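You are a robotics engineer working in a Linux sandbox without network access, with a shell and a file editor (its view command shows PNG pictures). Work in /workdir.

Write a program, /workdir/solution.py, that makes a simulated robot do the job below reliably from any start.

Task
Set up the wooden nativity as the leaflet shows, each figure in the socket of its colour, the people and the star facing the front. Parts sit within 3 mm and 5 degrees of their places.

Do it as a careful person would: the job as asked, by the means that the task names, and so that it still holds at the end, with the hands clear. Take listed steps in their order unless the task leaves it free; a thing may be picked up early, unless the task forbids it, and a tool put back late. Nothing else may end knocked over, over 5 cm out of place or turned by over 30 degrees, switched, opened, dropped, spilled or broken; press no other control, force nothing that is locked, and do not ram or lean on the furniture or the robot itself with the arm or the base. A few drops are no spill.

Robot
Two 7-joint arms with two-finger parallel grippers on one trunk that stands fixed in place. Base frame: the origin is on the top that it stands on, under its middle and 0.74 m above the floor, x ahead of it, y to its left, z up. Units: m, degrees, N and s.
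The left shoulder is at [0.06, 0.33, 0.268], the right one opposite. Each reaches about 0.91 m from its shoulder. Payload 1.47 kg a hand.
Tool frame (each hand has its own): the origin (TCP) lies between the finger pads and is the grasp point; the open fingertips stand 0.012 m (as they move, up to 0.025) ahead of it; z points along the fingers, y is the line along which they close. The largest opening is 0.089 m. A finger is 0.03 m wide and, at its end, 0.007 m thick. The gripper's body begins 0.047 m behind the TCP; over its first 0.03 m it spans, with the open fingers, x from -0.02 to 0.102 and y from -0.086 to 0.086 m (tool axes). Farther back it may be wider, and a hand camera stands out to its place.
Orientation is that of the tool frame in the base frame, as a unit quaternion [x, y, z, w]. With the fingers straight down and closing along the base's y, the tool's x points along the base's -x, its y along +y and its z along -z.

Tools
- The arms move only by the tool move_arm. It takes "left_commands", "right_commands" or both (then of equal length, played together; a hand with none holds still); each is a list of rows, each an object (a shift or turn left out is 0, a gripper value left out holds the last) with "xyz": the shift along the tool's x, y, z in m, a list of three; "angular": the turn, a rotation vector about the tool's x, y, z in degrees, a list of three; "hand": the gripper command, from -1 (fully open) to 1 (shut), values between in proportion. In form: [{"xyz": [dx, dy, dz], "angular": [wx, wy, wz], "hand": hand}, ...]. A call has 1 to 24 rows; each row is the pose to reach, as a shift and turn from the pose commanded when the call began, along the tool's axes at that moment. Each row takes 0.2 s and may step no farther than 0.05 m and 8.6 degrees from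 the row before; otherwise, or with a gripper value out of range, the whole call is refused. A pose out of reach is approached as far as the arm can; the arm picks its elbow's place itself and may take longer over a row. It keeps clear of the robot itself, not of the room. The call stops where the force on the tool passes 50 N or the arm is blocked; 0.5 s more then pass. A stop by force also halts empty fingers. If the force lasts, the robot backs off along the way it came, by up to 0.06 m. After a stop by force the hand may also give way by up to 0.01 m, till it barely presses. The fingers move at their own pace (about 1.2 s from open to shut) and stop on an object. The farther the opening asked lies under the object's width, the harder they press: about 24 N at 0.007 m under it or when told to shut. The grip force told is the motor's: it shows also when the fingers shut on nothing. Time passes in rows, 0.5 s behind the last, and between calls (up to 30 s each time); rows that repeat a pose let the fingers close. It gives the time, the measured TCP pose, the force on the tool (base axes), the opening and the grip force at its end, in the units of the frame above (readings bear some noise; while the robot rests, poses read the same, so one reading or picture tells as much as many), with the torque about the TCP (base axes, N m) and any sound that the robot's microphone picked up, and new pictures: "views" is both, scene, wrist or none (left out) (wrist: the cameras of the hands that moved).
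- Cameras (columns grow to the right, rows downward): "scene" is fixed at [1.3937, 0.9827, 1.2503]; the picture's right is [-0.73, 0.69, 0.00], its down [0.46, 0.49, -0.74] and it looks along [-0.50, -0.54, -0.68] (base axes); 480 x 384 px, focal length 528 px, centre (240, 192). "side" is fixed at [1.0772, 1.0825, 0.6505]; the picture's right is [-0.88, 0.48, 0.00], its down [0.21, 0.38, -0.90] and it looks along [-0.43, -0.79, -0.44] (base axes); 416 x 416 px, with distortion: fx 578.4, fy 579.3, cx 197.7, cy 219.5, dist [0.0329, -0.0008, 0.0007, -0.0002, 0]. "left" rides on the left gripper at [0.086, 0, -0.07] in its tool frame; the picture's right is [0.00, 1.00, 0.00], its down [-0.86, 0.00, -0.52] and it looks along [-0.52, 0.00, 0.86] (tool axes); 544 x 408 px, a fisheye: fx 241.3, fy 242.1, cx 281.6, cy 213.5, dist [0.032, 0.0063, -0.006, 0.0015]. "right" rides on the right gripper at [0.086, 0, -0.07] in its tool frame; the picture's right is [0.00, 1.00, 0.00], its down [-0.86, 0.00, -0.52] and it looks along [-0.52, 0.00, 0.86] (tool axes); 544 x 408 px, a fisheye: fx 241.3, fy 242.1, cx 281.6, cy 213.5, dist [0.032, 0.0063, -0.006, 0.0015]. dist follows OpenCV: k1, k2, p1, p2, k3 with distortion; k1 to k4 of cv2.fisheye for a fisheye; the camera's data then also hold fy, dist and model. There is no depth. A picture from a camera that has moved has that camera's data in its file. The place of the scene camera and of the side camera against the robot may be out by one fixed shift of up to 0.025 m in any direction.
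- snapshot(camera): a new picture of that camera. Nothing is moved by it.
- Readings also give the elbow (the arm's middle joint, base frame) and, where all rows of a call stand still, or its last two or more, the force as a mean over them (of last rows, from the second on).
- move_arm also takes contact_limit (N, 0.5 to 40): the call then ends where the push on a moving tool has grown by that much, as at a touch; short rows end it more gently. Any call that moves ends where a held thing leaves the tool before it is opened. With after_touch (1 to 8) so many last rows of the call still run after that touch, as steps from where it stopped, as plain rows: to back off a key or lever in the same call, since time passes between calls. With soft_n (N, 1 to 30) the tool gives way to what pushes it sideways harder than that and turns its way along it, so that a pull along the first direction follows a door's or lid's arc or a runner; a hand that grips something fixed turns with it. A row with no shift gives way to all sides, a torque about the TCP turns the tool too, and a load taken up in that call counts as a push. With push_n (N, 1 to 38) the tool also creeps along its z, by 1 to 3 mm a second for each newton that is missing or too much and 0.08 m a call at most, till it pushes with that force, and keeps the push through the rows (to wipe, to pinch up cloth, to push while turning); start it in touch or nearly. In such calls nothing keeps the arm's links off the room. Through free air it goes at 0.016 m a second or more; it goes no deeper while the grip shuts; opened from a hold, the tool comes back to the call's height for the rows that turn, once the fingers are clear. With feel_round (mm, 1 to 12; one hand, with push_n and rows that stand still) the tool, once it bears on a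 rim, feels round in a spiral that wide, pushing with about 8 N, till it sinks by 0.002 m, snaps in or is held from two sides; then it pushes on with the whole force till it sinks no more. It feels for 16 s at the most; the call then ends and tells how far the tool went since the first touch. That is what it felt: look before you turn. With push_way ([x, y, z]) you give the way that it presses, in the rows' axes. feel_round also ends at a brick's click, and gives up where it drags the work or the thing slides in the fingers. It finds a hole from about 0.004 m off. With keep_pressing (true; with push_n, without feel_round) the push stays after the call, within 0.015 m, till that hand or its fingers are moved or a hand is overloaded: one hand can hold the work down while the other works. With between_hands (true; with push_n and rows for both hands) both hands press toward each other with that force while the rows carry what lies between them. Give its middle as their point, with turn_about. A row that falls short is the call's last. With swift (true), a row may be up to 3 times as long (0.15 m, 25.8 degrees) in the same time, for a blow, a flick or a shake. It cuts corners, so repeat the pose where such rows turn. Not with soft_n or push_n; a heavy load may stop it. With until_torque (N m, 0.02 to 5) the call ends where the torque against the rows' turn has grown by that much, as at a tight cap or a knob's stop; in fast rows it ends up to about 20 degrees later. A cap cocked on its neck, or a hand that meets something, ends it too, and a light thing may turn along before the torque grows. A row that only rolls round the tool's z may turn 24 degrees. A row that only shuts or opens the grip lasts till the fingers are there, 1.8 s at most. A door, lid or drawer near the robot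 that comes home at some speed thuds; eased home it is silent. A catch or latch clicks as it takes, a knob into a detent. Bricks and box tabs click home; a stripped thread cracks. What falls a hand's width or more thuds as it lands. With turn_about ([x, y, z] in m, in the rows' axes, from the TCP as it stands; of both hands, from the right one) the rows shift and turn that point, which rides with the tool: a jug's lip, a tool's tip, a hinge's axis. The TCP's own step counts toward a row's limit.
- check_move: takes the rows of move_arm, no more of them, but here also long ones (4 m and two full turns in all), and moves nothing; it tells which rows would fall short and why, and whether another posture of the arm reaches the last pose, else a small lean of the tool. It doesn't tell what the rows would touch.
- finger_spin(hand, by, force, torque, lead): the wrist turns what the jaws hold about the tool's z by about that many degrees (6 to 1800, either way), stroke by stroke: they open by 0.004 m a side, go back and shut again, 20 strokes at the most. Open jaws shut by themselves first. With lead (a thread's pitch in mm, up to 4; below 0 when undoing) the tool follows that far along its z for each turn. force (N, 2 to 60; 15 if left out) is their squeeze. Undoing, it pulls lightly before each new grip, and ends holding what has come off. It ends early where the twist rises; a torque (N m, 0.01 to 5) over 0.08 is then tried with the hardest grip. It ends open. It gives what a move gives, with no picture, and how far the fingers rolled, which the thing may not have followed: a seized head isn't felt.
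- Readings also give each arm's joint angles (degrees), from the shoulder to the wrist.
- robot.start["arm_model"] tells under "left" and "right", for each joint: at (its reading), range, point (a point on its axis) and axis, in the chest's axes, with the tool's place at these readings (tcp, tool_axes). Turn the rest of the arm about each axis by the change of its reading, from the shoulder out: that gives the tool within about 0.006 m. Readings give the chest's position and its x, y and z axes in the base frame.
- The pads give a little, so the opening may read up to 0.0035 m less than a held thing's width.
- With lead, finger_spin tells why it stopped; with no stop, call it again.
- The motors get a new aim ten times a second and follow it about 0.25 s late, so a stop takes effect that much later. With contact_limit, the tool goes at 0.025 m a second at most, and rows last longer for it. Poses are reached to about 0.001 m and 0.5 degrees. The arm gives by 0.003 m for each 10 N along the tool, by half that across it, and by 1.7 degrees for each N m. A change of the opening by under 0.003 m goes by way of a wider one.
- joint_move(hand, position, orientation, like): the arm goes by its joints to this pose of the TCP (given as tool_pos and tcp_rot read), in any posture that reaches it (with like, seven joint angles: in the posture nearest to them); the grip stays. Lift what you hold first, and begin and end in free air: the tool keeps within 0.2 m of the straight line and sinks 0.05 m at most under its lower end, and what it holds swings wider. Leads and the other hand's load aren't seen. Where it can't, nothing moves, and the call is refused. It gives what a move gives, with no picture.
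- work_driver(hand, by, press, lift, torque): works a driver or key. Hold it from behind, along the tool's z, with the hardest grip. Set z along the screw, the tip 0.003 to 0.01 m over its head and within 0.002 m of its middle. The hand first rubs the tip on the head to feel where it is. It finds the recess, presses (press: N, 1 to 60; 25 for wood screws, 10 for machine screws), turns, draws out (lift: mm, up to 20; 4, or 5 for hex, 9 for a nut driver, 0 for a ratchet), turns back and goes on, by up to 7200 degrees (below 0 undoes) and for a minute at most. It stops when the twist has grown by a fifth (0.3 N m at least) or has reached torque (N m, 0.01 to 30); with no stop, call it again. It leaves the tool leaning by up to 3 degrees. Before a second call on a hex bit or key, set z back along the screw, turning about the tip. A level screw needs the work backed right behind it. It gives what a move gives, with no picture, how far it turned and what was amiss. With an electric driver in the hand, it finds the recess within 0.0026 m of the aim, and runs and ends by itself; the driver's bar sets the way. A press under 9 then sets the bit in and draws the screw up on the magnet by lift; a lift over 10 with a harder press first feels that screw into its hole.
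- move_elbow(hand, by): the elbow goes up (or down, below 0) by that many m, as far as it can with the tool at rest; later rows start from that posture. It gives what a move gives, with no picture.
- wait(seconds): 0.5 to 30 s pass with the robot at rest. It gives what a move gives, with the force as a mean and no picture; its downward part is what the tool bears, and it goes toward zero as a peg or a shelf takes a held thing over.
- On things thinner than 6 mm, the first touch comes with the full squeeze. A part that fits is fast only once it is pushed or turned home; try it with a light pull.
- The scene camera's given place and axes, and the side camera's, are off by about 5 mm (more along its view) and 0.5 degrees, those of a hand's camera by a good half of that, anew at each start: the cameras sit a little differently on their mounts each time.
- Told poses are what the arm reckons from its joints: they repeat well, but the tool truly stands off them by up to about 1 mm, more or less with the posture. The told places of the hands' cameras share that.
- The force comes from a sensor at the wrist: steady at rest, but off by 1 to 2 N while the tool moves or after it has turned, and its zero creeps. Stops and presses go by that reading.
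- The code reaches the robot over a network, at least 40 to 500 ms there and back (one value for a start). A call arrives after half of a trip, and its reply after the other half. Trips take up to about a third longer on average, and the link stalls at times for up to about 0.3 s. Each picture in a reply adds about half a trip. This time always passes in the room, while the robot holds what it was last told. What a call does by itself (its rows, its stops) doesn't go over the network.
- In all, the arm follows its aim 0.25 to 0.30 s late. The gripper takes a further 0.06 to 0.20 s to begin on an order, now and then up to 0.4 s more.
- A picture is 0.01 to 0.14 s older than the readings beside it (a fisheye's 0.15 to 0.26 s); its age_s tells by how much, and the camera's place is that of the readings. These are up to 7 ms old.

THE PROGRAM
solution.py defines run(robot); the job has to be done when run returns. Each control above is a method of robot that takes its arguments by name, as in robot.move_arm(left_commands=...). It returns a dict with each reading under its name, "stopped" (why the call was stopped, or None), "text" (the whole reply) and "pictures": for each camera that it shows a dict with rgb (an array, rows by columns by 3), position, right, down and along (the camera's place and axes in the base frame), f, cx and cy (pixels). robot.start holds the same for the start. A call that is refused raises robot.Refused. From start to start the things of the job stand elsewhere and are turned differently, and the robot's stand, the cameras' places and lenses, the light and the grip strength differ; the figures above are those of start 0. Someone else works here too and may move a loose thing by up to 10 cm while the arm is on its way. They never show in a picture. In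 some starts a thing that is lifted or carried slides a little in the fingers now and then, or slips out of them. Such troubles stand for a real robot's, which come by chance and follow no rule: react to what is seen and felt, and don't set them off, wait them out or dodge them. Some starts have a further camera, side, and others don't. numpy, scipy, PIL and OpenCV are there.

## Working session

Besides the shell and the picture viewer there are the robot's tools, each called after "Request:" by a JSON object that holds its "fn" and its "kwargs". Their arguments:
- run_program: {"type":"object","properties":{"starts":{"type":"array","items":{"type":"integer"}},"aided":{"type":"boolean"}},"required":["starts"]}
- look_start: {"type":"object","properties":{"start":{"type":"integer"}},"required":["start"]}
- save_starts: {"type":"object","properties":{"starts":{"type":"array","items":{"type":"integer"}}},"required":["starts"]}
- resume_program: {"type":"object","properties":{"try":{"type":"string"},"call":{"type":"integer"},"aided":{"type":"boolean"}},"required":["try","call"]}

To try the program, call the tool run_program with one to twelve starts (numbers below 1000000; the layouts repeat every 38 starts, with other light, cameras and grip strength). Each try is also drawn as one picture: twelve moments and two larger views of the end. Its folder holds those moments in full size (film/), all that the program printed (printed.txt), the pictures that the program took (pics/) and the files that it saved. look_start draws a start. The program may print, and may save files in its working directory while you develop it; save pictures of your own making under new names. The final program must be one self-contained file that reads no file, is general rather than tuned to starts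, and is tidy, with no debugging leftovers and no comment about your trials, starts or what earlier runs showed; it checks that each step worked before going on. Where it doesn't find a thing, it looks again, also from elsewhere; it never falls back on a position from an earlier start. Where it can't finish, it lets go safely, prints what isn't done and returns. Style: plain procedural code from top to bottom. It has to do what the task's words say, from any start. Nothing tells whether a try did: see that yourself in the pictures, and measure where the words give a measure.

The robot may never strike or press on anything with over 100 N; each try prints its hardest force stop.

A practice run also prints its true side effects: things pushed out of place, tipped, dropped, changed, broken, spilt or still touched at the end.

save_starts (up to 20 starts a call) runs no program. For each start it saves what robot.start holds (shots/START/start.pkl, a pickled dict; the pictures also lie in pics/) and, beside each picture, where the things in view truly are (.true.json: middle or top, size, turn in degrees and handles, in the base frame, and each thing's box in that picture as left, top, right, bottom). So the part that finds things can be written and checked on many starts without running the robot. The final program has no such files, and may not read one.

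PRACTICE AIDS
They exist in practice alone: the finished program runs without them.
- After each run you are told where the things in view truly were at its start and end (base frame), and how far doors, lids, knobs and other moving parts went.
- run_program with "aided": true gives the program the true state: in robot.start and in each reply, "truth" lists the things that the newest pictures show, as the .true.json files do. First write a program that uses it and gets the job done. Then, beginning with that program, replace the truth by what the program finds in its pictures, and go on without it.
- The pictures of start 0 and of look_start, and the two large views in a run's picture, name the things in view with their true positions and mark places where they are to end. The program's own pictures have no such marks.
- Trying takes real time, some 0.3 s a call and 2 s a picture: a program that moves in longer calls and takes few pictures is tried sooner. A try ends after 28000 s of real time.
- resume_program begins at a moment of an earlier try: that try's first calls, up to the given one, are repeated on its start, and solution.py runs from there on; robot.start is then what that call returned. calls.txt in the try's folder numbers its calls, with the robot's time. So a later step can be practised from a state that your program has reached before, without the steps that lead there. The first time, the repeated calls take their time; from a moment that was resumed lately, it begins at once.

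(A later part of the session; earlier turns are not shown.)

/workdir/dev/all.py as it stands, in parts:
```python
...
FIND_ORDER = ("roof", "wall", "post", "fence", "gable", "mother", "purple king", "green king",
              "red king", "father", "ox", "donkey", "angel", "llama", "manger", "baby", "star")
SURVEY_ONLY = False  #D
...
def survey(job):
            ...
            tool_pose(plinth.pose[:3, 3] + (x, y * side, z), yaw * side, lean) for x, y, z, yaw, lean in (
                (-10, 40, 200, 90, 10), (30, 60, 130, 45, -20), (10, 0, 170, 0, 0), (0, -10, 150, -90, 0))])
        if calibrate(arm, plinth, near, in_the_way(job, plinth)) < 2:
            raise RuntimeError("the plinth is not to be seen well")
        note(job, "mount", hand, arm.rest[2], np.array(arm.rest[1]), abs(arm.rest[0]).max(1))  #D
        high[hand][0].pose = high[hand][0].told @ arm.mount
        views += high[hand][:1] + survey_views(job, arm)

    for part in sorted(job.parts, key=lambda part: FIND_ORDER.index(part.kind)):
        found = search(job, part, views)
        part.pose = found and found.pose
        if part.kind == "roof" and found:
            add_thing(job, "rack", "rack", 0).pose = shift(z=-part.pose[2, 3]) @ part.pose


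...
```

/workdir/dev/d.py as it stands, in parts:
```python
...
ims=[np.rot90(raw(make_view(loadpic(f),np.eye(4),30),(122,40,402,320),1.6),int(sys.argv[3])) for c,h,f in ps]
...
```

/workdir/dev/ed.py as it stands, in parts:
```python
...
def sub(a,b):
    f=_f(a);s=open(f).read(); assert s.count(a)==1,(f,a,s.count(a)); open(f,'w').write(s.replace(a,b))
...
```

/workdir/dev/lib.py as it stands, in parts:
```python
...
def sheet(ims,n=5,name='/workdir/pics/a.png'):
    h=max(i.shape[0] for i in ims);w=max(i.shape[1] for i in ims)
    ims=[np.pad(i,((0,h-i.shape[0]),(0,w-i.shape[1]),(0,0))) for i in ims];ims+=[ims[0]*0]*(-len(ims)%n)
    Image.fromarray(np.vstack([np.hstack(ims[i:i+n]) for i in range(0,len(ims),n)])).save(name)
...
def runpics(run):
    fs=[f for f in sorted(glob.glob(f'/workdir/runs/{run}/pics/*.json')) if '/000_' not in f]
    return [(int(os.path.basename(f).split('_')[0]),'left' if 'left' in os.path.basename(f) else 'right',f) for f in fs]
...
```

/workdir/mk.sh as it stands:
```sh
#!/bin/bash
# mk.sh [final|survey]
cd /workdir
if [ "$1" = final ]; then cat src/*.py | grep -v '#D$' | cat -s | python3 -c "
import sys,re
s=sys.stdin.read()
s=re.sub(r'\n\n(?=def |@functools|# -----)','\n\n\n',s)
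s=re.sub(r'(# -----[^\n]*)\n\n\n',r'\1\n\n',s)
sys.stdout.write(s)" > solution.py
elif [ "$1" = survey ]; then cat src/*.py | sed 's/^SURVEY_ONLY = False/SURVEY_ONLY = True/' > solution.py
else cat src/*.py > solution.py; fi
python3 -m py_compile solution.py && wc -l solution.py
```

```bash
cd /workdir && cat src/70_plan.py src/80_work.py; cat dev/lib.py dev/c.py dev/ed.py
```

```text
# ---------------------------------------------------------------- choosing grips

# Where each kind can be pinched: the point, how far the fingertips go past it, the width there,
# the sides that the hand's camera may be on, and how much less good that grip is.
ALL_ROUND, ACROSS_X, ACROSS_Y = range(0, 360, 15), (90, 270), (0, 180)
PINCHES = {
    **{name: [((0, 0, 28), 10, 24.2, ALL_ROUND, 0)] for name in PEOPLE},
    **{name: [((x, 0, 32), 10, 14, ACROSS_Y, 0)] for name, x in (("ox", -1), ("donkey", 1), ("llama", 1))},
    "manger": [((0, 0, 23), 7, 24, ACROSS_X, 0), ((0, 0, 23), 7, 38, ACROSS_Y, 0.5)],
    "baby": [((0, 0, 9.3), 3, 16, ACROSS_X, 0), ((0, 0, 9.3), 3, 32, ACROSS_Y, 3)],
    "fence": [((0, 0, 48), 12, 8, ACROSS_Y, 0)],
    "wall": [((0, 0, 84), 16, 8, ACROSS_Y, 0)],
    "post": [((0, 0, 76), 14, 16, ALL_ROUND, 0)],
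    "gable": [((0, 0, 28), 12, 14, ACROSS_Y, 0)],
    "star": [((0, 0, 29), 7, 5, ACROSS_Y, 0)]}
ABOVE = 65
DETOUR = 3
SCOOP = Record(depth=16, slope=36, lift=36, wide=28, narrow=13)


def about(point, rotation):
    return shift(*point) @ turn(*rotation) @ shift(*-np.asarray(point))


@functools.cache
def grips_of(kind):
    """The ways to hold a kind of part: the tool's pose in the part's frame, the width, and a cost."""
    if kind == "roof":
        return roof_grips()
    grips = []
    for point, depth, width, sides, cost in PINCHES[kind]:
        for side, lean, aside, share in itertools.product(sides, range(-180, 180, 15), (0, -8, 8), (1, 0.5)):
            pose = tool_pose(point, side, lean) @ shift(aside, 0, share * depth - fingertip(width))
            grips.append(Record(pose=pose, width=width, cost=cost + abs(aside) / 8 + 2 * (1 - share)))
    return grips


def roof_grips():
    """The roof is wider than the hand opens, so it is pinched by its rim, with the hand lying flat."""
    spots, grips = np.mgrid[-97.5:98, -46.5:47, :1].reshape(3, -1).T, []
    for angle, aside in itertools.product(range(0, 360, 15), range(-98, 99, 7)):
        ahead, across = bearing(angle), bearing(angle + 90)
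        reaches = spots[abs(spots @ across - aside) < 15] @ ahead
        area = (reaches < reaches.min(initial=200) + SCOOP.depth).sum()
        if area > 220:
            rim = (reaches.min() - 0.5) * ahead + aside * across
            for way in (1, -1):
                pose = shift(*rim + 3 * UP + (SCOOP.depth - fingertip(6)) * ahead)
                pose[:3, :3] = np.c_[way * across, way * UP, ahead]
                grips.append(Record(pose=pose, width=6, cost=abs(aside) / 25 + (480 - area) / 120, rim=rim,
                                    length=(spots @ ahead).max() - reaches.min()))
    return grips


def way_in(part, pose, grip):
    """The poses of the tool, each with its opening, that lead into a grip on a part in this pose.

    The fingers shut at the fourth.  Those that follow, if any, bring the hand level.
    """
    tool = pose @ grip.pose
    if part.kind != "roof":
        return [(shift(z=height) @ tool, grip.width + 9) for height in (ABOVE, 40, 20, 0)]
    if pose[2, 3] > 60:
        return [(tool @ shift(z=-back), SCOOP.narrow) for back in (40, 27, 14, 0)]
    # Near the table the hand has to slope: one finger goes under the rim and tips the roof up.
    ahead = unit(grip.pose[:3, 2] * (1, 1, 0))
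    axis, steps = np.cross(UP, ahead), []
    for share, under in ((0, 2), (0.33, 0), (0.67, 0), (1, 0)):
        opening = SCOOP.wide + share ** 2 * (SCOOP.narrow - SCOOP.wide)
        tipped = about(grip.rim + grip.length * ahead, axis * share * np.degrees(SCOOP.lift / (grip.length + 15)))
        sloped = about(grip.rim, axis * (1 - share) * SCOOP.slope)
        steps.append((pose @ tipped @ sloped @ shift(z=(opening - 6) / 2 - under) @ grip.pose, opening))
    return [(shift(z=up) @ steps[0][0] @ shift(z=-back), SCOOP.wide) for up, back in ((30, 35), (0, 35), (0, 15))] + steps


def lifted(part, pose, grip):
    """The tool's pose with the part held clear above this pose."""
    return shift(z=40 if part.kind == "roof" else ABOVE) @ way_in(part, pose, grip)[-1][0]


def effort(arm, tools):
    """How awkward poses of the tool are for an arm; infinite where they are out of its reach."""
    lean = np.degrees(np.arccos(np.clip(-tools[..., 2, 2], -1, 1)))
    spans = tools[..., :3, 3] - arm.points[1]
    backwards = -(unit(spans * (1, 1, 0)) * tools[..., :3, 0]).sum(-1)
    reach = stretch(arm, tools)
    cost = lean / 20 + abs(spans[..., 1]) / 400 + np.maximum(backwards + 0.3, 0) + np.maximum(reach - 590, 0) / 15
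    return np.where((reach < 640) & (tools[..., 1, 3] * SIDE[arm.hand] > -270), cost, np.inf)


def crowding(part, pose, grip, room, margin=1.5):
    """How tight it is for the hand on its way into a grip; infinite where it would touch."""
    own = Record(cloud=moved(pose, part.shape.cloud), slabs=[])
    floor, least = own.cloud[:, 2].min() * (own.cloud[:, 2].min() < 10), 8
    for tool, opening in way_in(part, pose, grip)[::-1]:
        boxes = hand_boxes(opening)
        apart, above = box_clearance(tool, boxes, room)
        beside, height = box_clearance(tool, boxes, own)
        if min(apart, above + 0.5, height - floor + 0.5) < margin or (beside < 2 and part.kind != "roof"):
            return np.inf
        least = min(least, apart)
    return (8 - least) / 2


def tool_path(part, pose, grip):
    return [tool for tool, _ in way_in(part, pose, grip)] + [lifted(part, pose, grip)]


def first_move(job, part, goals, stands):
    """The first move of the easiest way to one of some goals, directly or by way of one stand.

    costs holds, for each pose, what each arm's grips cost there.  These begin as guesses, and only
    those on the way that looks easiest are worked out, till that way has no guess left in it.
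    """
    room, poses, grips = surroundings(job, part), [part.pose] + goals + stands, grips_of(part.kind)
    tools = (shift(z=ABOVE) @ poses)[:, None] @ np.array([grip.pose for grip in grips])
    costs = np.where(tools[..., 2, 2] < (0.1 if part.kind == "roof" else -0.45),
                     [grip.cost / 2 + 1 for grip in grips], np.inf)
    costs += np.array([gap(part.pose, pose)[1] / 180 + gap(goals[0], pose)[0] / 400 for pose in poses])[:, None]
    costs = np.hstack([costs + effort(arm, tools) for arm in job.arms.values()])
    ends = 1 + len(goals)
    useful = np.isfinite(costs[:ends]).any(0)
    choices = list(itertools.compress(itertools.product(job.arms.values(), grips), useful))
    costs, known = costs[:, useful], set()
    while choices:
        last, goal = costs[1:ends].min(0), 1 + costs[1:ends].argmin(0)
        choice, total = (costs[0] + last).argmin(), (costs[0] + last).min()
        way = [(0, choice), (goal[choice], choice)]
        if stands and total > costs[0].min() + last.min() + DETOUR:
            there, onward = costs[0] + costs[ends:], costs[ends:] + last
            totals = there.min(1) + onward.min(1) + DETOUR
            if totals.min() < total:
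                stand, total = totals.argmin(), totals.min()
                choice, second = there[stand].argmin(), onward[stand].argmin()
                way = [(0, choice), (goal[second], second), (ends + stand, second), (ends + stand, choice)]
        if total == np.inf:
            break
        if known.issuperset(way):
            (arm, grip), end = choices[choice], way[-1][0]
            job.info = len(known), total, [crowding(part, poses[p], choices[c][1], room) for p, c in way]  #D
            return Record(arm=arm, grip=grip, goal=poses[end], number=end - 1)
        pose, choice = next(step for step in way if step not in known)
        known.add((pose, choice))
        arm, grip = choices[choice]
        costs[pose, choice] += crowding(part, poses[pose], grip, room) - 1
        if costs[pose, choice] < np.inf and best_posture(arm, tool_path(part, poses[pose], grip), room) is None:
            costs[pose, choice] = np.inf
    return None


def free_stands(job, part):
    """Free poses in which a part can be left for a while; the roof has to jut out over an edge."""
    room, plinth = surroundings(job, part), job.things["plinth"].pose
    spots, step = list(moved(plinth, FREE_SPOTS)) + job.vacated, 45
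    if part.kind == "roof":
        spots, step = np.r_[moved(plinth, PLINTH_EDGE_SPOTS), moved(job.things["rack"].pose, RACK_SPOTS)], 15
    poses = [shift(*spot) @ turn(z=yaw) for spot in spots for yaw in range(0, 360, step)]
    gaps = [box_clearance(pose, load_box(part.shape), room) for pose in poses]
    return [pose for pose, (apart, above) in zip(poses, gaps) if apart > 8 and above > -2]


def plan_for(job, part):
    """How to take a part to its place, or else to where it can be gripped anew."""
    goals = places(job, part)
    plan = first_move(job, part, goals, free_stands(job, part))
    if not plan:
        raise RuntimeError("there is no grip for it")
    plan.final = plan.number < len(goals)
    return plan


# ---------------------------------------------------------------- handling the parts

def mind_neighbours(job, part, view):
    """Check that the loose things round a part are still where they were."""
    for other in job.parts:
        if (other is not part and other.pose is not None and not on_plinth(job, other.pose)
                and gap(other.pose, part.pose)[0] < 170 + other.shape.radius):
            found = fit(other.shape, other.pose, [view], (2, 2, 0.01, 0, 0, 0.01), in_the_way(job, other))
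            if found.count > 60 and found.support < 0.25:
                note(job, "  neighbour", other.name, found.support, found.count)  #D
                found = search(job, other, [view], around(other.pose, 150))
                other.pose = found.pose if found else other.pose


def pick_up(job, part, plan):
    arm, grip = plan.arm, plan.grip
    make_way(job, arm)
    travel(job, arm, tool_path(part, part.pose, grip))
    set_fingers(job, arm, way_in(part, part.pose, grip)[0][1])
    view = look(job, arm)
    if on_plinth(job, part.pose):
        see_plinth(job, view)
    found = see_again(job, part, view)
    if not found or gap(found.pose, part.pose)[0] > 6:
        raise RuntimeError("it is no longer where it was")
    if found.plain > 25 and part.kind != "post":
        part.pose = found.pose
    else:
        part.pose = shift(*found.pose[:3, 3] - part.pose[:3, 3]) @ part.pose
    mind_neighbours(job, part, view)
    tools, openings = zip(*way_in(part, part.pose, grip))
    if gap(arm.tool, tools[0])[1] > 12 or crowding(part, part.pose, grip, surroundings(job, part), -1) == np.inf:
        raise RuntimeError("the way to it is no longer free")

    glide(job, arm, tools[:1])
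    if glide(job, arm, tools[1:4], 5, contact_limit=5) and gap(arm.tool, tools[3])[0] > 2.5:
        raise RuntimeError("the fingers met something")
    aside, _, deeper = (inverse(tools[3]) @ arm.tool)[:3, 3]
    set_fingers(job, arm, 0)
    note(job, "  shut", arm.opening, aside, deeper, arm.force)  #D
    glide(job, arm, tools[4:], 3.5)
    if part.kind == "roof": note(job, "  scoop", arm.opening, arm.force)  #D
    if not grip.width - 4 < arm.opening < grip.width + 4:
        set_fingers(job, arm, max(openings[0], arm.opening + 6))
        raise RuntimeError("the fingers did not get hold of it")
    taken = grip.pose @ shift(aside, -OFF_CENTRE, deeper)
    arm.load, arm.grip = part, Record(**{**vars(grip), "pose": taken, "taken": taken})
    if tilt(part.pose) < 2 and not on_plinth(job, part.pose):
        job.vacated.append(part.pose[:3, 3])
    clear = lifted(part, part.pose, grip)
    if glide(job, arm, [between(arm.tool, clear, 0.3)], 7) or glide(job, arm, [clear], 15):
        raise RuntimeError("it did not come up")
    note(job, "  lifted", arm.opening, arm.force)  #D


def view_from_aside(job, arm, own_views):
    """The other hand's view of what this one holds, brought into line with the plinth."""
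    part, side = arm.load, heading(job.arms[OTHER[arm.hand]].points[0] * (8, 1, 0))
    if own_views:
        side = heading(arm.tool[:3, 1] * (arm.tool[:3, 1] @ bearing(side)))
    view = look_at(job, moved(part.pose, part.shape.middle), side, 210, -30 if own_views else 0)
    see_plinth(job, view, trust_plinth=bool(own_views))
    return view


def fit_load(job, arm, views):
    """Two fits of a held part: as it was taken, and as it may have slid and swung between the pads."""
    part, others = arm.load, in_the_way(job, arm.load)
    pads, taken = arm.tool @ shift(z=15), arm.tool @ inverse(arm.grip.taken)
    firm = fit(part.shape, taken, views, (0.3, 0.06, 0.1, 0.03, 0.2, 0.03), others, pads, (5, 3, 2))
    play = (3, 0.7, 4, 0.2, 3, 0.2) if part.kind == "roof" else (0.4 * len(views) ** 3, 0.06, 3, 0.03, 6, 0.03)
    starts = [nudged(taken, pads, (0, 0, slide, 0, swing * 300 / part.shape.radius, 0))
              for slide in (-3, 2, 7, 12) for swing in (-2, -1, 0, 1, 2)]
    slid = max((fit(part.shape, start, views, play, others, pads, (8, 4, 2)) for start in starts + [part.pose]),
               key=lambda found: (found.support - 0.25) * found.count)
    note(job, "  held", firm.change, firm.support, round(firm.count), "| slid", (inverse(pads) @ slid.pose @ inverse(taken) @ pads)[:3, 3], turn_between(taken, slid.pose) @ pads[:3, :3], slid.support, len(views))  #D
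    if firm.support < 0.35:
        firm.pose = taken
    return firm, slid


def see_load(job, arm, thorough=False):
    """Measure the plinth, and how the held part sits in the fingers; in doubt, with both cameras."""
    part, views, is_roof = arm.load, [], arm.load.kind == "roof"
    if arm.opening < arm.grip.width - 4:
        raise RuntimeError("it has slipped out")
    if not is_roof:
        views.append(look(job, arm))
        see_plinth(job, views[0])
        firm, slid = fit_load(job, arm, views)
        thorough = thorough or slid.support > firm.support + 0.13
    if is_roof or thorough:
        views.append(view_from_aside(job, arm, views))
        firm, slid = fit_load(job, arm, views)
    part.pose = slid.pose if slid.support > max(firm.support + 0.08 * (not is_roof), 0.4) else firm.pose
    arm.grip.pose = inverse(part.pose) @ arm.tool


def put_down(job, part, plan):
    arm = plan.arm

    def goal():
        return places(job, part)[plan.number] if plan.final else plan.goal

    def over(above):
        return shift(z=above) @ way_in(part, goal(), arm.grip)[-1][0]

    def height():
        return part.pose[2, 3] - goal()[2, 3]

    for _ in range(3):
        travel(job, arm, tool_path(part, goal(), arm.grip)[::-1])
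        see_load(job, arm)
        if gap(arm.tool, lifted(part, goal(), arm.grip))[0] < 15:
            break
    depth = part.depth if plan.final else 0
    if glide(job, arm, [lifted(part, goal(), arm.grip), over(depth + 8)], 5, contact_limit=5):
        raise RuntimeError("it met something")
    for attempt, aside in enumerate([(0, 0)] * 3 + list(ring(0, 0, 2, 6))):
        if attempt < 3:
            see_load(job, arm, thorough=attempt == 2)
        glide(job, arm, [shift(*aside) @ over(above) for above in (depth + 3, -0.3)], 1.5, contact_limit=4)
        note(job, "  insert", attempt, (inverse(goal()) @ part.pose)[:3, 3], turn_between(goal(), part.pose), arm.force)  #D
        if height() < 1.5 or not plan.final:
            break
        for wiggle in (False, True, False):
            if height() > 1.5:
                press_down(job, arm, wiggle)
                note(job, "  wiggled" if wiggle else "  pushed", (inverse(goal()) @ part.pose)[:3, 3], turn_between(goal(), part.pose), arm.force)  #D
        if height() < (2 if attempt < 2 else max(depth - 4, 2)):
            glide(job, arm, [shift(z=1.5) @ arm.tool])
            break
        glide(job, arm, [shift(z=max(depth + 8 - height(), 5)) @ arm.tool], 5)
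    else:
        raise RuntimeError("it does not go in")
    let_go(job, arm, goal())


def let_go(job, arm, pose):
    """Open the fingers round a part that has been set down in this pose, and draw them away."""
    part = arm.load
    steps = way_in(part, part.pose, arm.grip)[::-1]
    arm.load, part.pose = None, pose
    set_fingers(job, arm, steps[0][1])
    for opening, stage in itertools.groupby(steps[1:], key=lambda step: step[1]):
        glide(job, arm, [tool for tool, _ in stage], 11, opening)


def set_aside(job, arm):
    """Put a held part down in a free spot, or failing that on whatever is under it."""
    part, room = arm.load, surroundings(job, arm.load)
    for pose in sorted(free_stands(job, part), key=lambda pose: sum(gap(pose, part.pose))):
        if (crowding(part, pose, arm.grip, room) < np.inf
                and best_posture(arm, tool_path(part, pose, arm.grip), room) is not None):
            try:
                return put_down(job, part, Record(arm=arm, goal=pose, final=False))
            except (RuntimeError, job.robot.Refused):
                break
    glide(job, arm, [shift(z=-arm.tool[2, 3]) @ arm.tool], 3, contact_limit=3)
    let_go(job, arm, part.pose)


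def back_off(job):
    """After a mishap: get the hands clear, with nothing in them."""
    for arm in job.arms.values():
        if arm.load and arm.opening < arm.grip.width - 4:
            arm.load = None
        if arm.tool[2, 3] < 120:
            glide(job, arm, [shift(z=130 - arm.tool[2, 3]) @ arm.tool], 11)
        if arm.load:
            set_aside(job, arm)


def is_in_place(job, part):
    distance, angle = off_its_place(job, part)
    note(job, "  off", part.name, distance, angle)  #D
    return distance < 3 and angle < 3.3


def set_up(job, part):
    """Bring a part to its place and see that it is there; tell whether that worked."""
    for attempt in range(8):
        try:
            note(job, "=====", part.name, attempt)  #D
            if job.plinth_in_doubt:
                find_plinth_again(job)
            if attempt or part.kind in MARKED or part.pose is None:
                locate(job, part)
            if is_in_place(job, part):
                return True
            plan = plan_for(job, part)
            note(job, "  plan", plan.arm.hand, "final" if plan.final else "VIA", plan.grip.pose[:3, 3], plan.grip.pose[:3, 2], plan.grip.pose[:3, 0], job.info[0], job.info[1], np.array(job.info[2]))  #D
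            pick_up(job, part, plan)
            put_down(job, part, plan)
        except (RuntimeError, job.robot.Refused) as trouble:
            note(job, "  TROUBLE", part.name, trouble)  #D
            print(f"{part.name}: {trouble}")
            job.troubles = getattr(job, "troubles", 0) + 1  #D
            if job.troubles > MAX_TROUBLES: return False  #D
            back_off(job)
    return False


def run(robot):
    import pickle; first = pickle.load(open(f"/workdir/runs/{RESUME[0]}/first.pkl", "rb")) if RESUME else {k: v for k, v in robot.start.items() if k != "pictures"}  #D
    pickle.dump(first, open("first.pkl", "wb")); globals()["make_arm"] = functools.partial(lambda f, start, hand: f(first, hand), make_arm)  #D
    job = Record(robot=robot, arms={hand: make_arm(robot.start, hand) for hand in HANDS}, things={},
                 parts=[], vacated=[], plinth_in_doubt=False, shapes=all_shapes(), random=np.random.default_rng(0))
    take_readings(job, robot.start)
    for name, kind, place, depth, under in STEPS:
        part = add_thing(job, name, kind, 28 if kind == "roof" else 8)
        part.place, part.depth, part.under = place, depth, under
        job.parts.append(part)
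    if RESUME: restore(job, states_of(RESUME[0])[RESUME[1]]); take_readings(job, robot.start)  #D
    if RESUME: globals()["survey"] = lambda job: None  #D
    survey(job)
    import pickle  #D
    pickle.dump(({n: t.pose for n, t in job.things.items()}, {h: a.mount for h, a in job.arms.items()}), open("survey.pkl", "wb"))  #D
    if SURVEY_ONLY: return  #D
    for part in job.parts:
        if ONLY and part.name not in ONLY: continue  #D
        if not set_up(job, part):
            print("Not done:", part.name)
            break
import os;os.environ["OPENBLAS_NUM_THREADS"]="1"
import glob,json,pickle,time,sys
from PIL import Image
exec(compile(''.join(open(f).read() for f in sorted(glob.glob('/workdir/src/*.py'))),'/workdir/dev/all.py','exec'))
open('/workdir/dev/all.py','w').write(''.join(open(f).read() for f in sorted(glob.glob('/workdir/src/*.py'))))
np.set_printoptions(precision=2,suppress=True,linewidth=200)
def loadpic(f):
    c=json.load(open(f));c['rgb']=np.array(Image.open(f[:-4]+'png').convert('RGB'));return c
def V(run,h):
    d=pickle.load(open('/workdir/dev/cal.pkl','rb'))[run[4:],h]
    return [make_view(loadpic(f),shift(*d[:3])@turn(*d[3:]),88.8) for f in sorted(glob.glob(f'/workdir/runs/{run}/pics/*_{h}.json'))[1:]]
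def overlay(view,shape,pose,edges=None,size=380,others=(),dots=True):
    px=project(view,moved(pose,shape.cloud));px=np.clip(px,0,[544,408]);c=(px.min(0)+px.max(0))/2;r=(px.max(0)-px.min(0)).max()/2+7;s=size/2/r
    M=np.array([[-s,0,size/2+s*c[0]],[0,-s,size/2+s*c[1]]])
    im=cv2.warpAffine((view.rgb**.75*255).astype('u1'),M,(size,size),flags=cv2.INTER_CUBIC)
    if edges is None: edges=expected_edges(view,shape,pose,others);edges.trust=np.ones(len(edges.points))
    if dots:
      for p,t,w in zip(project(view,moved(pose,edges.points)),edges.trust,edges.weights):
        q=M@[*p,1];cv2.circle(im,(int(round(q[0])),int(round(q[1]))),1,((0,255,0) if w==1 else (0,255,255)) if t>.5 else (255,0,255),-1)
    return im
def sheet(ims,n=5,name='/workdir/pics/a.png'):
    h=max(i.shape[0] for i in ims);w=max(i.shape[1] for i in ims)
    ims=[np.pad(i,((0,h-i.shape[0]),(0,w-i.shape[1]),(0,0))) for i in ims];ims+=[ims[0]*0]*(-len(ims)%n)
    Image.fromarray(np.vstack([np.hstack(ims[i:i+n]) for i in range(0,len(ims),n)])).save(name)
def P(x,y,z,yaw): return shift(x,y,z)@turn(z=yaw)
def desc(T): return f"({T[0,3]:.1f},{T[1,3]:.1f},{T[2,3]:.1f}) yaw {heading(T[:3,0]):.1f} tilt {tilt(T):.1f}"
def survey(s,run='007'):
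    d=glob.glob(f'/workdir/runs/{run}_start{s}')[0];log,truth=pickle.load(open(d+'/log.pkl','rb'))
    fs=[f for f in sorted(glob.glob(d+'/pics/*.png')) if '/000_' not in f]
    for (h,p,o,q),f in zip(log,fs): p['rgb']=np.array(Image.open(f).convert('RGB'))
    return log,truth
NAMES={'nativity plinth':'plinth','painted back wall':'wall','little fence':'fence','stable post':'post','straw roof':'roof','flowered gable':'gable','gilt star':'star'}
def true_poses(truth):
    out=[]
    for t in truth:
        k=NAMES.get(t['name'],t['name'].replace(' figure',''));T=P(t['centre'][0]*1000,t['centre'][1]*1000,t['foot_top_z'][0]*1000,t['yaw'])
        if k=='llama':T=T@shift(-1.5)
        if k=='angel':T=T@shift(0,-.7)
        if not any(k==a and gap(T,b)[0]<5 for a,b in out): out.append((k,T))
    return out
def runpics(run):
    fs=[f for f in sorted(glob.glob(f'/workdir/runs/{run}/pics/*.json')) if '/000_' not in f]
    return [(int(os.path.basename(f).split('_')[0]),'left' if 'left' in os.path.basename(f) else 'right',f) for f in fs]
def newjob(run=None,start=0):
    st=pickle.load(open(f'/workdir/shots/{start%38}/start.pkl','rb'))
    job=Record(robot=None,arms={h:make_arm(st,h) for h in HANDS},things={},parts=[],vacated=[],plinth_in_doubt=False,shapes=SH(),random=np.random.default_rng(0));take_readings(job,st)
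    for name,kind,place,depth,under in STEPS:
        p=add_thing(job,name,kind,28 if kind=='roof' else 8);p.place,p.depth,p.under=place,depth,under;job.parts.append(p)
    for n in('plinth','leaflet','rack'):add_thing(job,n,n,0)
    if run:
        poses,m=pickle.load(open(f'/workdir/runs/{run}/survey.pkl','rb'))
        for n,T in poses.items(): job.things[n].pose=T
        for h in HANDS: job.arms[h].mount=m[h]
    return job
SH=functools.cache(all_shapes)
def layout(s):
    job=newjob('008_start0',s);tr=[]
    for f in glob.glob(f'/workdir/shots/{s}/pics/*.true.json'):
        d=json.load(open(f));tr+=d if isinstance(d,list) else d['things']
    tp=dict(true_poses([t for t in tr if 'centre' in t and 'foot_top_z' in t]))
    if 'roof' not in tp: return
    job.things['plinth'].pose=tp['plinth'];roof=job.things['roof'];roof.pose=tp['roof'];job.things['rack'].pose=shift(z=-28)@tp['roof']
    yaw=heading(tp['plinth'][:3,0]);half=95 if abs(yaw-90)<45 else 160
    job.things['leaflet'].pose=P(min(tp['plinth'][0,3]-half-40,330),tp['plinth'][1,3],0,90)
    for k in('gable','star'): job.things[k].pose=tp.get(k)
    for p in job.parts[:11]: p.pose=places(job,p)[0]
    for p in job.parts[14:]: p.pose=tp.get(p.kind)
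    return job,roof,yaw
def pic_at(run,t):
    ts=[float(l.split()[1]) for l in open(f'/workdir/runs/{run}/calls.txt') if l.split()[0].isdigit() and 'snapshot' in l]
    ps=sorted(runpics(run));ts=ts[-len(ps):]
    return ps[int(np.argmin(abs(np.array(ts)-t)))]
def view_at(run,t,opening=30):
    c,h,f=pic_at(run,t);m=pickle.load(open(f'/workdir/runs/{run}/survey.pkl','rb'))[1][h]
    return make_view(loadpic(f),m,opening)
def raw(view,box=None,z=1):
    im=(view.rgb**.75*255).astype('u1')[::-1,::-1]
    if box: im=im[box[1]:box[3],box[0]:box[2]]
    return cv2.resize(im,None,fx=z,fy=z,interpolation=cv2.INTER_CUBIC)
def job_at(run,tag,k=0,t=None,back=0):
    S=states_of(run);i=[i for i,s in enumerate(S) if s['tag'].startswith(tag) and (t is None or abs(s['time']-t)<.06)][k]
    st=pickle.load(open(f'/workdir/runs/{run}/first.pkl','rb'));job=newjob(None,0);job.arms={h:make_arm(st,h) for h in HANDS};take_readings(job,st)
    restore(job,S[i-back]);return job
def views_at(run,job,t=None):
    t=job.time if t is None else t
    c,h,f=pic_at(run,t+.2);return make_view(loadpic(f),job.arms[h].mount,job.arms[h].opening)
def note(job,*w):
    if VERB: print(*[round(x,2) if isinstance(x,float) else x for x in w])
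VERB=0
exec(open('/workdir/dev/lib.py').read())
# c.py "[(run,tag,t,thing or None)]" [cols] : overlay of the state's pose
ims=[]
for r,tag,t,n,*o in eval(sys.argv[1]):
    job=job_at(r,tag,t=t);v=views_at(r,job)
    if n is None: ims.append(raw(v));continue
    p=job.things[n];f=fit(p.shape,p.pose,[v],(2,2,.8,.2,.2,1) if n=='plinth' else (0,)*6,in_the_way(job,p))
    ims.append(overlay(v,p.shape,f.pose,f.sights[0][1] if f.sights else None,size=544 if n in('plinth','roof') else 408,dots=not o))
sheet(ims,int(sys.argv[2]) if len(sys.argv)>2 else 3)
import re,glob
def _f(pat):
    fs=[f for f in glob.glob('/workdir/src/*.py') if pat in open(f).read()]; assert len(fs)==1,(pat,fs); return fs[0]
def sub(a,b):
    f=_f(a);s=open(f).read(); assert s.count(a)==1,(f,a,s.count(a)); open(f,'w').write(s.replace(a,b))
def subdef(name,new):
    f=_f('\ndef '+name+'(');s=open(f).read(); m=re.search(r'^def '+name+r'\(.*?(?=^def |^@|^# ---|^[A-Z_]+ = |\Z)',s,re.S|re.M); assert m,name
    open(f,'w').write(s[:m.start()]+(new.strip('\n')+'\n\n\n' if new else '')+s[m.end():])
```

```bash
cd /workdir && ls runs | tail -20; free -m; nproc; for s in 47 52 53; do echo == $s; head -c 600 runs/015_start$s/printed.txt; grep -v travel runs/015_start$s/log.txt | head -30 | cut -c1-190; done
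```

```text
012_start7
013_start0
013_start1
013_start2
013_start20
013_start3
013_start4
014_start1
015_start39
015_start43
015_start44
015_start46
015_start47
015_start48
015_start49
015_start50
015_start51
015_start52
015_start53
015_start54
               total        used        free      shared  buff/cache   available
Mem:            3984         371        3591          13         245        3613
Swap:              0           0           0
2
== 47
Traceback (most recent call last):
  File "solution.py", line 1833, in run
    survey(job)
    ~~~~~~^^^^^
  File "solution.py", line 1316, in survey
    raise RuntimeError("the plinth or the leaflet is not to be seen")
RuntimeError: the plinth or the leaflet is not to be seen
  11.4 leaflet (array([326.17, -57.44,  -0.  ]), np.float64(84.61076711356807)) 0.18
  11.4 search plinth [908.73 464.98   0.  ] -110.94 0.0 sup 0.0 0.0 col 0.0 plain inf
  21.6 leaflet (array([326.34, -57.86,  -0.  ]), np.float64(84.5680154342044)) 0.17
  21.6 search plinth [ 848.97 -671.23    0.  ] 84.32 0.0 sup 0.0 0.0 col 0.0 plain inf
  36.4 leaflet (array([326.41, -57.69,   0.  ]), np.float64(84.59619048714636)) 0.18
  36.4 search plinth [ 872.87 -434.39    0.  ] -85.81 0.0 sup 0.0 0.0 col 0.0 plain inf
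== 52
manger: it is no longer where it was
manger: there is no grip for it
manger: there is no grip for it
manger: there is no grip for it
Not done: manger
  11.0 leaflet (array([298.89,  -4.35,   0.  ]), np.float64(85.34291552079945)) 0.18
  11.0 search plinth [510.94  12.68   0.  ] 89.44 0.0 sup 0.65 1543.0 col 0.31 plain inf
  26.1 mount right [ 3.54 -2.77 -3.19  0.17 -0.38  0.28 -0.01 -0.02 -0.04] [0.87 0.87 0.87 0.88] [1.27 1.18 1.37 1.73]
  49.0 mount left [-0.31 -2.07  1.22 -0.13 -0.18 -0.32 -0.01  0.01 -0.03] [0.87 0.88 0.86 0.87] [2.32 4.15 2.78 1.84]
  59.0 search roof [ 618.92 -307.62   28.  ] 89.52 0.0 sup 0.6 1235.85 col 2.19 plain 103.82
  59.0 search wall [ 432.04 -305.96    8.  ] 89.33 0.0 sup 0.57 2026.25 col 1.54 plain inf
  59.0 search left post [ 455.03 -416.76    8.  ] -23.72 0.0 sup 0.64 367.45 col 1.64 plain inf
  59.0 search right post [ 456.   -195.23    8.  ] 13.24 0.0 sup 0.72 233.35 col 1.63 plain inf
  59.0 search left fence [ 482.05 -255.64    8.  ] -90.23 0.0 sup 0.6 490.85 col 2.16 plain inf
  59.0 search right fence [ 481.65 -356.34    8.  ] -90.22 0.0 sup 0.61 513.3 col 1.9 plain inf
  59.0 search gable [685.13 -52.78  -0.  ] 61.08 0.0 sup 0.48 704.6 col 0.16 plain 0.94
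  59.0 search mother [512.79 321.59   8.  ] 91.31 0.0 sup 0.58 523.55 col 0.52 plain 4.08
  59.0 search purple king [512.61 246.21   8.  ] 93.75 0.0 sup 0.53 584.7 col 0.82 plain 3.01
  59.0 search green king [452.59 321.54   8.  ] 89.89 0.0 sup 0.61 583.15 col 1.38 plain 3.2
  59.0 search red king [512.86 396.84   8.  ] 95.65 0.0 sup 0.56 653.05 col 1.22 plain 2.95
  59.0 search father [452.76 396.91   8.  ] 95.97 0.0 sup 0.56 535.35 col 1.11 plain 2.87
  59.0 search ox [572.93 246.4    8.  ] 90.06 0.0 sup 0.57 509.95 col 1.71 plain inf
  59.0 search donkey [572.96 321.23   8.  ] 89.64 0.0 sup 0.56 609.35 col 0.82 plain inf
  59.0 search angel [452.98 246.23   8.  ] 89.51 0.0 sup 0.64 614.05 col 0.23 plain inf
  59.0 search llama [572.93 396.5    8.  ] 89.52 0.0 sup 0.57 695.6 col 0.02 plain inf
  59.0 search manger [695.94 300.89  -0.  ] 163.02 0.0 sup 0.42 470.15 col 1.03 plain inf
  59.0 search baby [615.83 355.86   8.  ] 44.05 0.0 sup 0.5 317.85 col 2.12 plain inf
  59.0 search star [ 532.69 -206.35    8.  ] -89.44 0.0 sup 0.62 280.75 col 2.27 plain inf
  59.0 ===== manger 0
  59.0   off manger 357.09 73.07
  59.0   plan left final [ 0.   -0.   40.91] [-0.  0. -1.] [-0. -1.  0.] 2 2.21 [0. 0.]
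  64.8   see manger [ 0.81 -0.36 -0.  ] [ 0.  -0.   0.6] sup 0.37 194 plain inf
  64.8   TROUBLE manger it is no longer where it was
  66.5 ===== manger 1
  69.0   see manger [-1.83  1.98  0.  ] [0.   0.   3.52] sup 0.31 216 plain inf
== 53
Traceback (most recent call last):
  File "solution.py", line 1839, in run
    if not set_up(job, part):
           ~~~~~~^^^^^^^^^^^
  File "solution.py", line 1808, in set_up
    plan = plan_for(job, part)
  File "solution.py", line 1611, in plan_for
    plan = first_move(job, part, goals, free_stands(job, part))
                                        ~~~~~~~~~~~^^^^^^^^^^^
```

```bash
cd /workdir && cat dev/d.py; ls runs/015_start47/pics | grep png | tr '\n' ' '; echo; ls runs/015_start52/pics | grep png | head -40 | tr '\n' ' '
cat > dev/e.py <<'E'
exec(open('/workdir/dev/lib.py').read())
# e.py RUN "[i,j,..]" cols : pictures by index
ps=sorted(runpics(sys.argv[1]));ims=[]
for i in eval(sys.argv[2]):
    im=np.array(Image.open(ps[i][2][:-4]+'png').convert('RGB'))[::-1,::-1].copy();cv2.putText(im,f'{i} {ps[i][1]}',(5,20),0,.6,(255,255,0),2);ims.append(im)
sheet(ims,int(sys.argv[3]) if len(sys.argv)>3 else 3)
E
timeout 100 python3 dev/e.py 015_start47 "[0,1,2,3]" 2
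```

```text
exec(open('/workdir/dev/lib.py').read())
ps=sorted(runpics(sys.argv[1]))[-int(sys.argv[2]):]
ims=[np.rot90(raw(make_view(loadpic(f),np.eye(4),30),(122,40,402,320),1.6),int(sys.argv[3])) for c,h,f in ps]
sheet(ims,4)
000_left.png 000_right.png 000_scene.png 000_side.png 002_left.png 005_left.png 007_right.png 010_right.png 013_left.png 015_left.png 017_right.png 020_right.png 023_left.png 025_left.png 027_right.png 030_right.png 
000_left.png 000_right.png 000_scene.png 000_side.png 002_left.png 005_left.png 007_right.png 010_right.png 014_right.png 016_right.png 019_right.png 021_right.png 024_right.png 026_right.png 028_right.png 030_right.png 033_right.png 037_left.png 039_left.png 041_left.png 044_left.png 046_left.png 048_left.png 051_left.png 053_left.png 055_left.png 059_left.png 063_left.png 065_left.png 068_left.png 070_left.png 074_left.png 077_left.png 
```

View /workdir/pics/a.png

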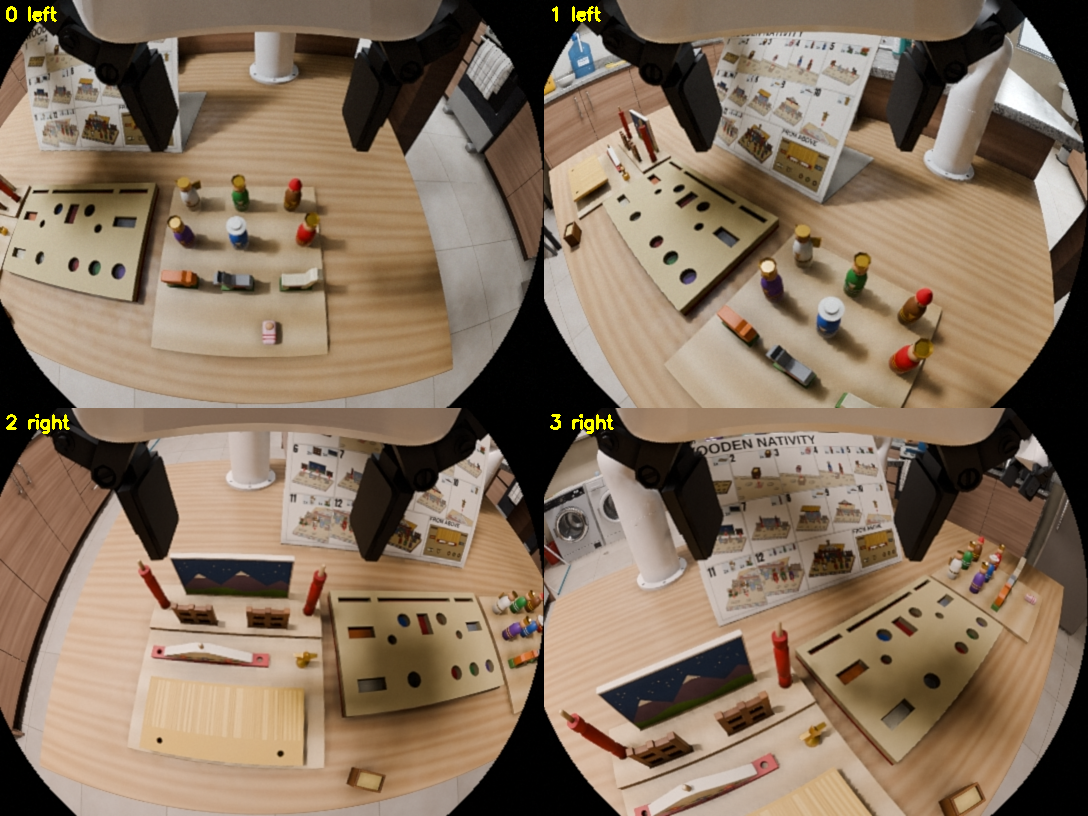

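```bash
cd /workdir && python3 - <<'E'
exec(open('dev/ed.py').read())
sub("""    for part in sorted(job.parts, key=lambda part: FIND_ORDER.index(part.kind)):
""","""    for part in sorted(job.parts, key=lambda part: FIND_ORDER.index(part.kind)):
        if SURVEY_ONLY: return  #D
""")
E
./mk.sh survey; (for i in $(seq 1 400); do ps -eo rss,pcpu,args --sort=-rss | head -4 | cut -c1-100 | tail -3; free -m | sed -n 2p; sleep 5; done > /tmp/mem.txt 2>&1 &)
```

```text
1842 solution.py
```

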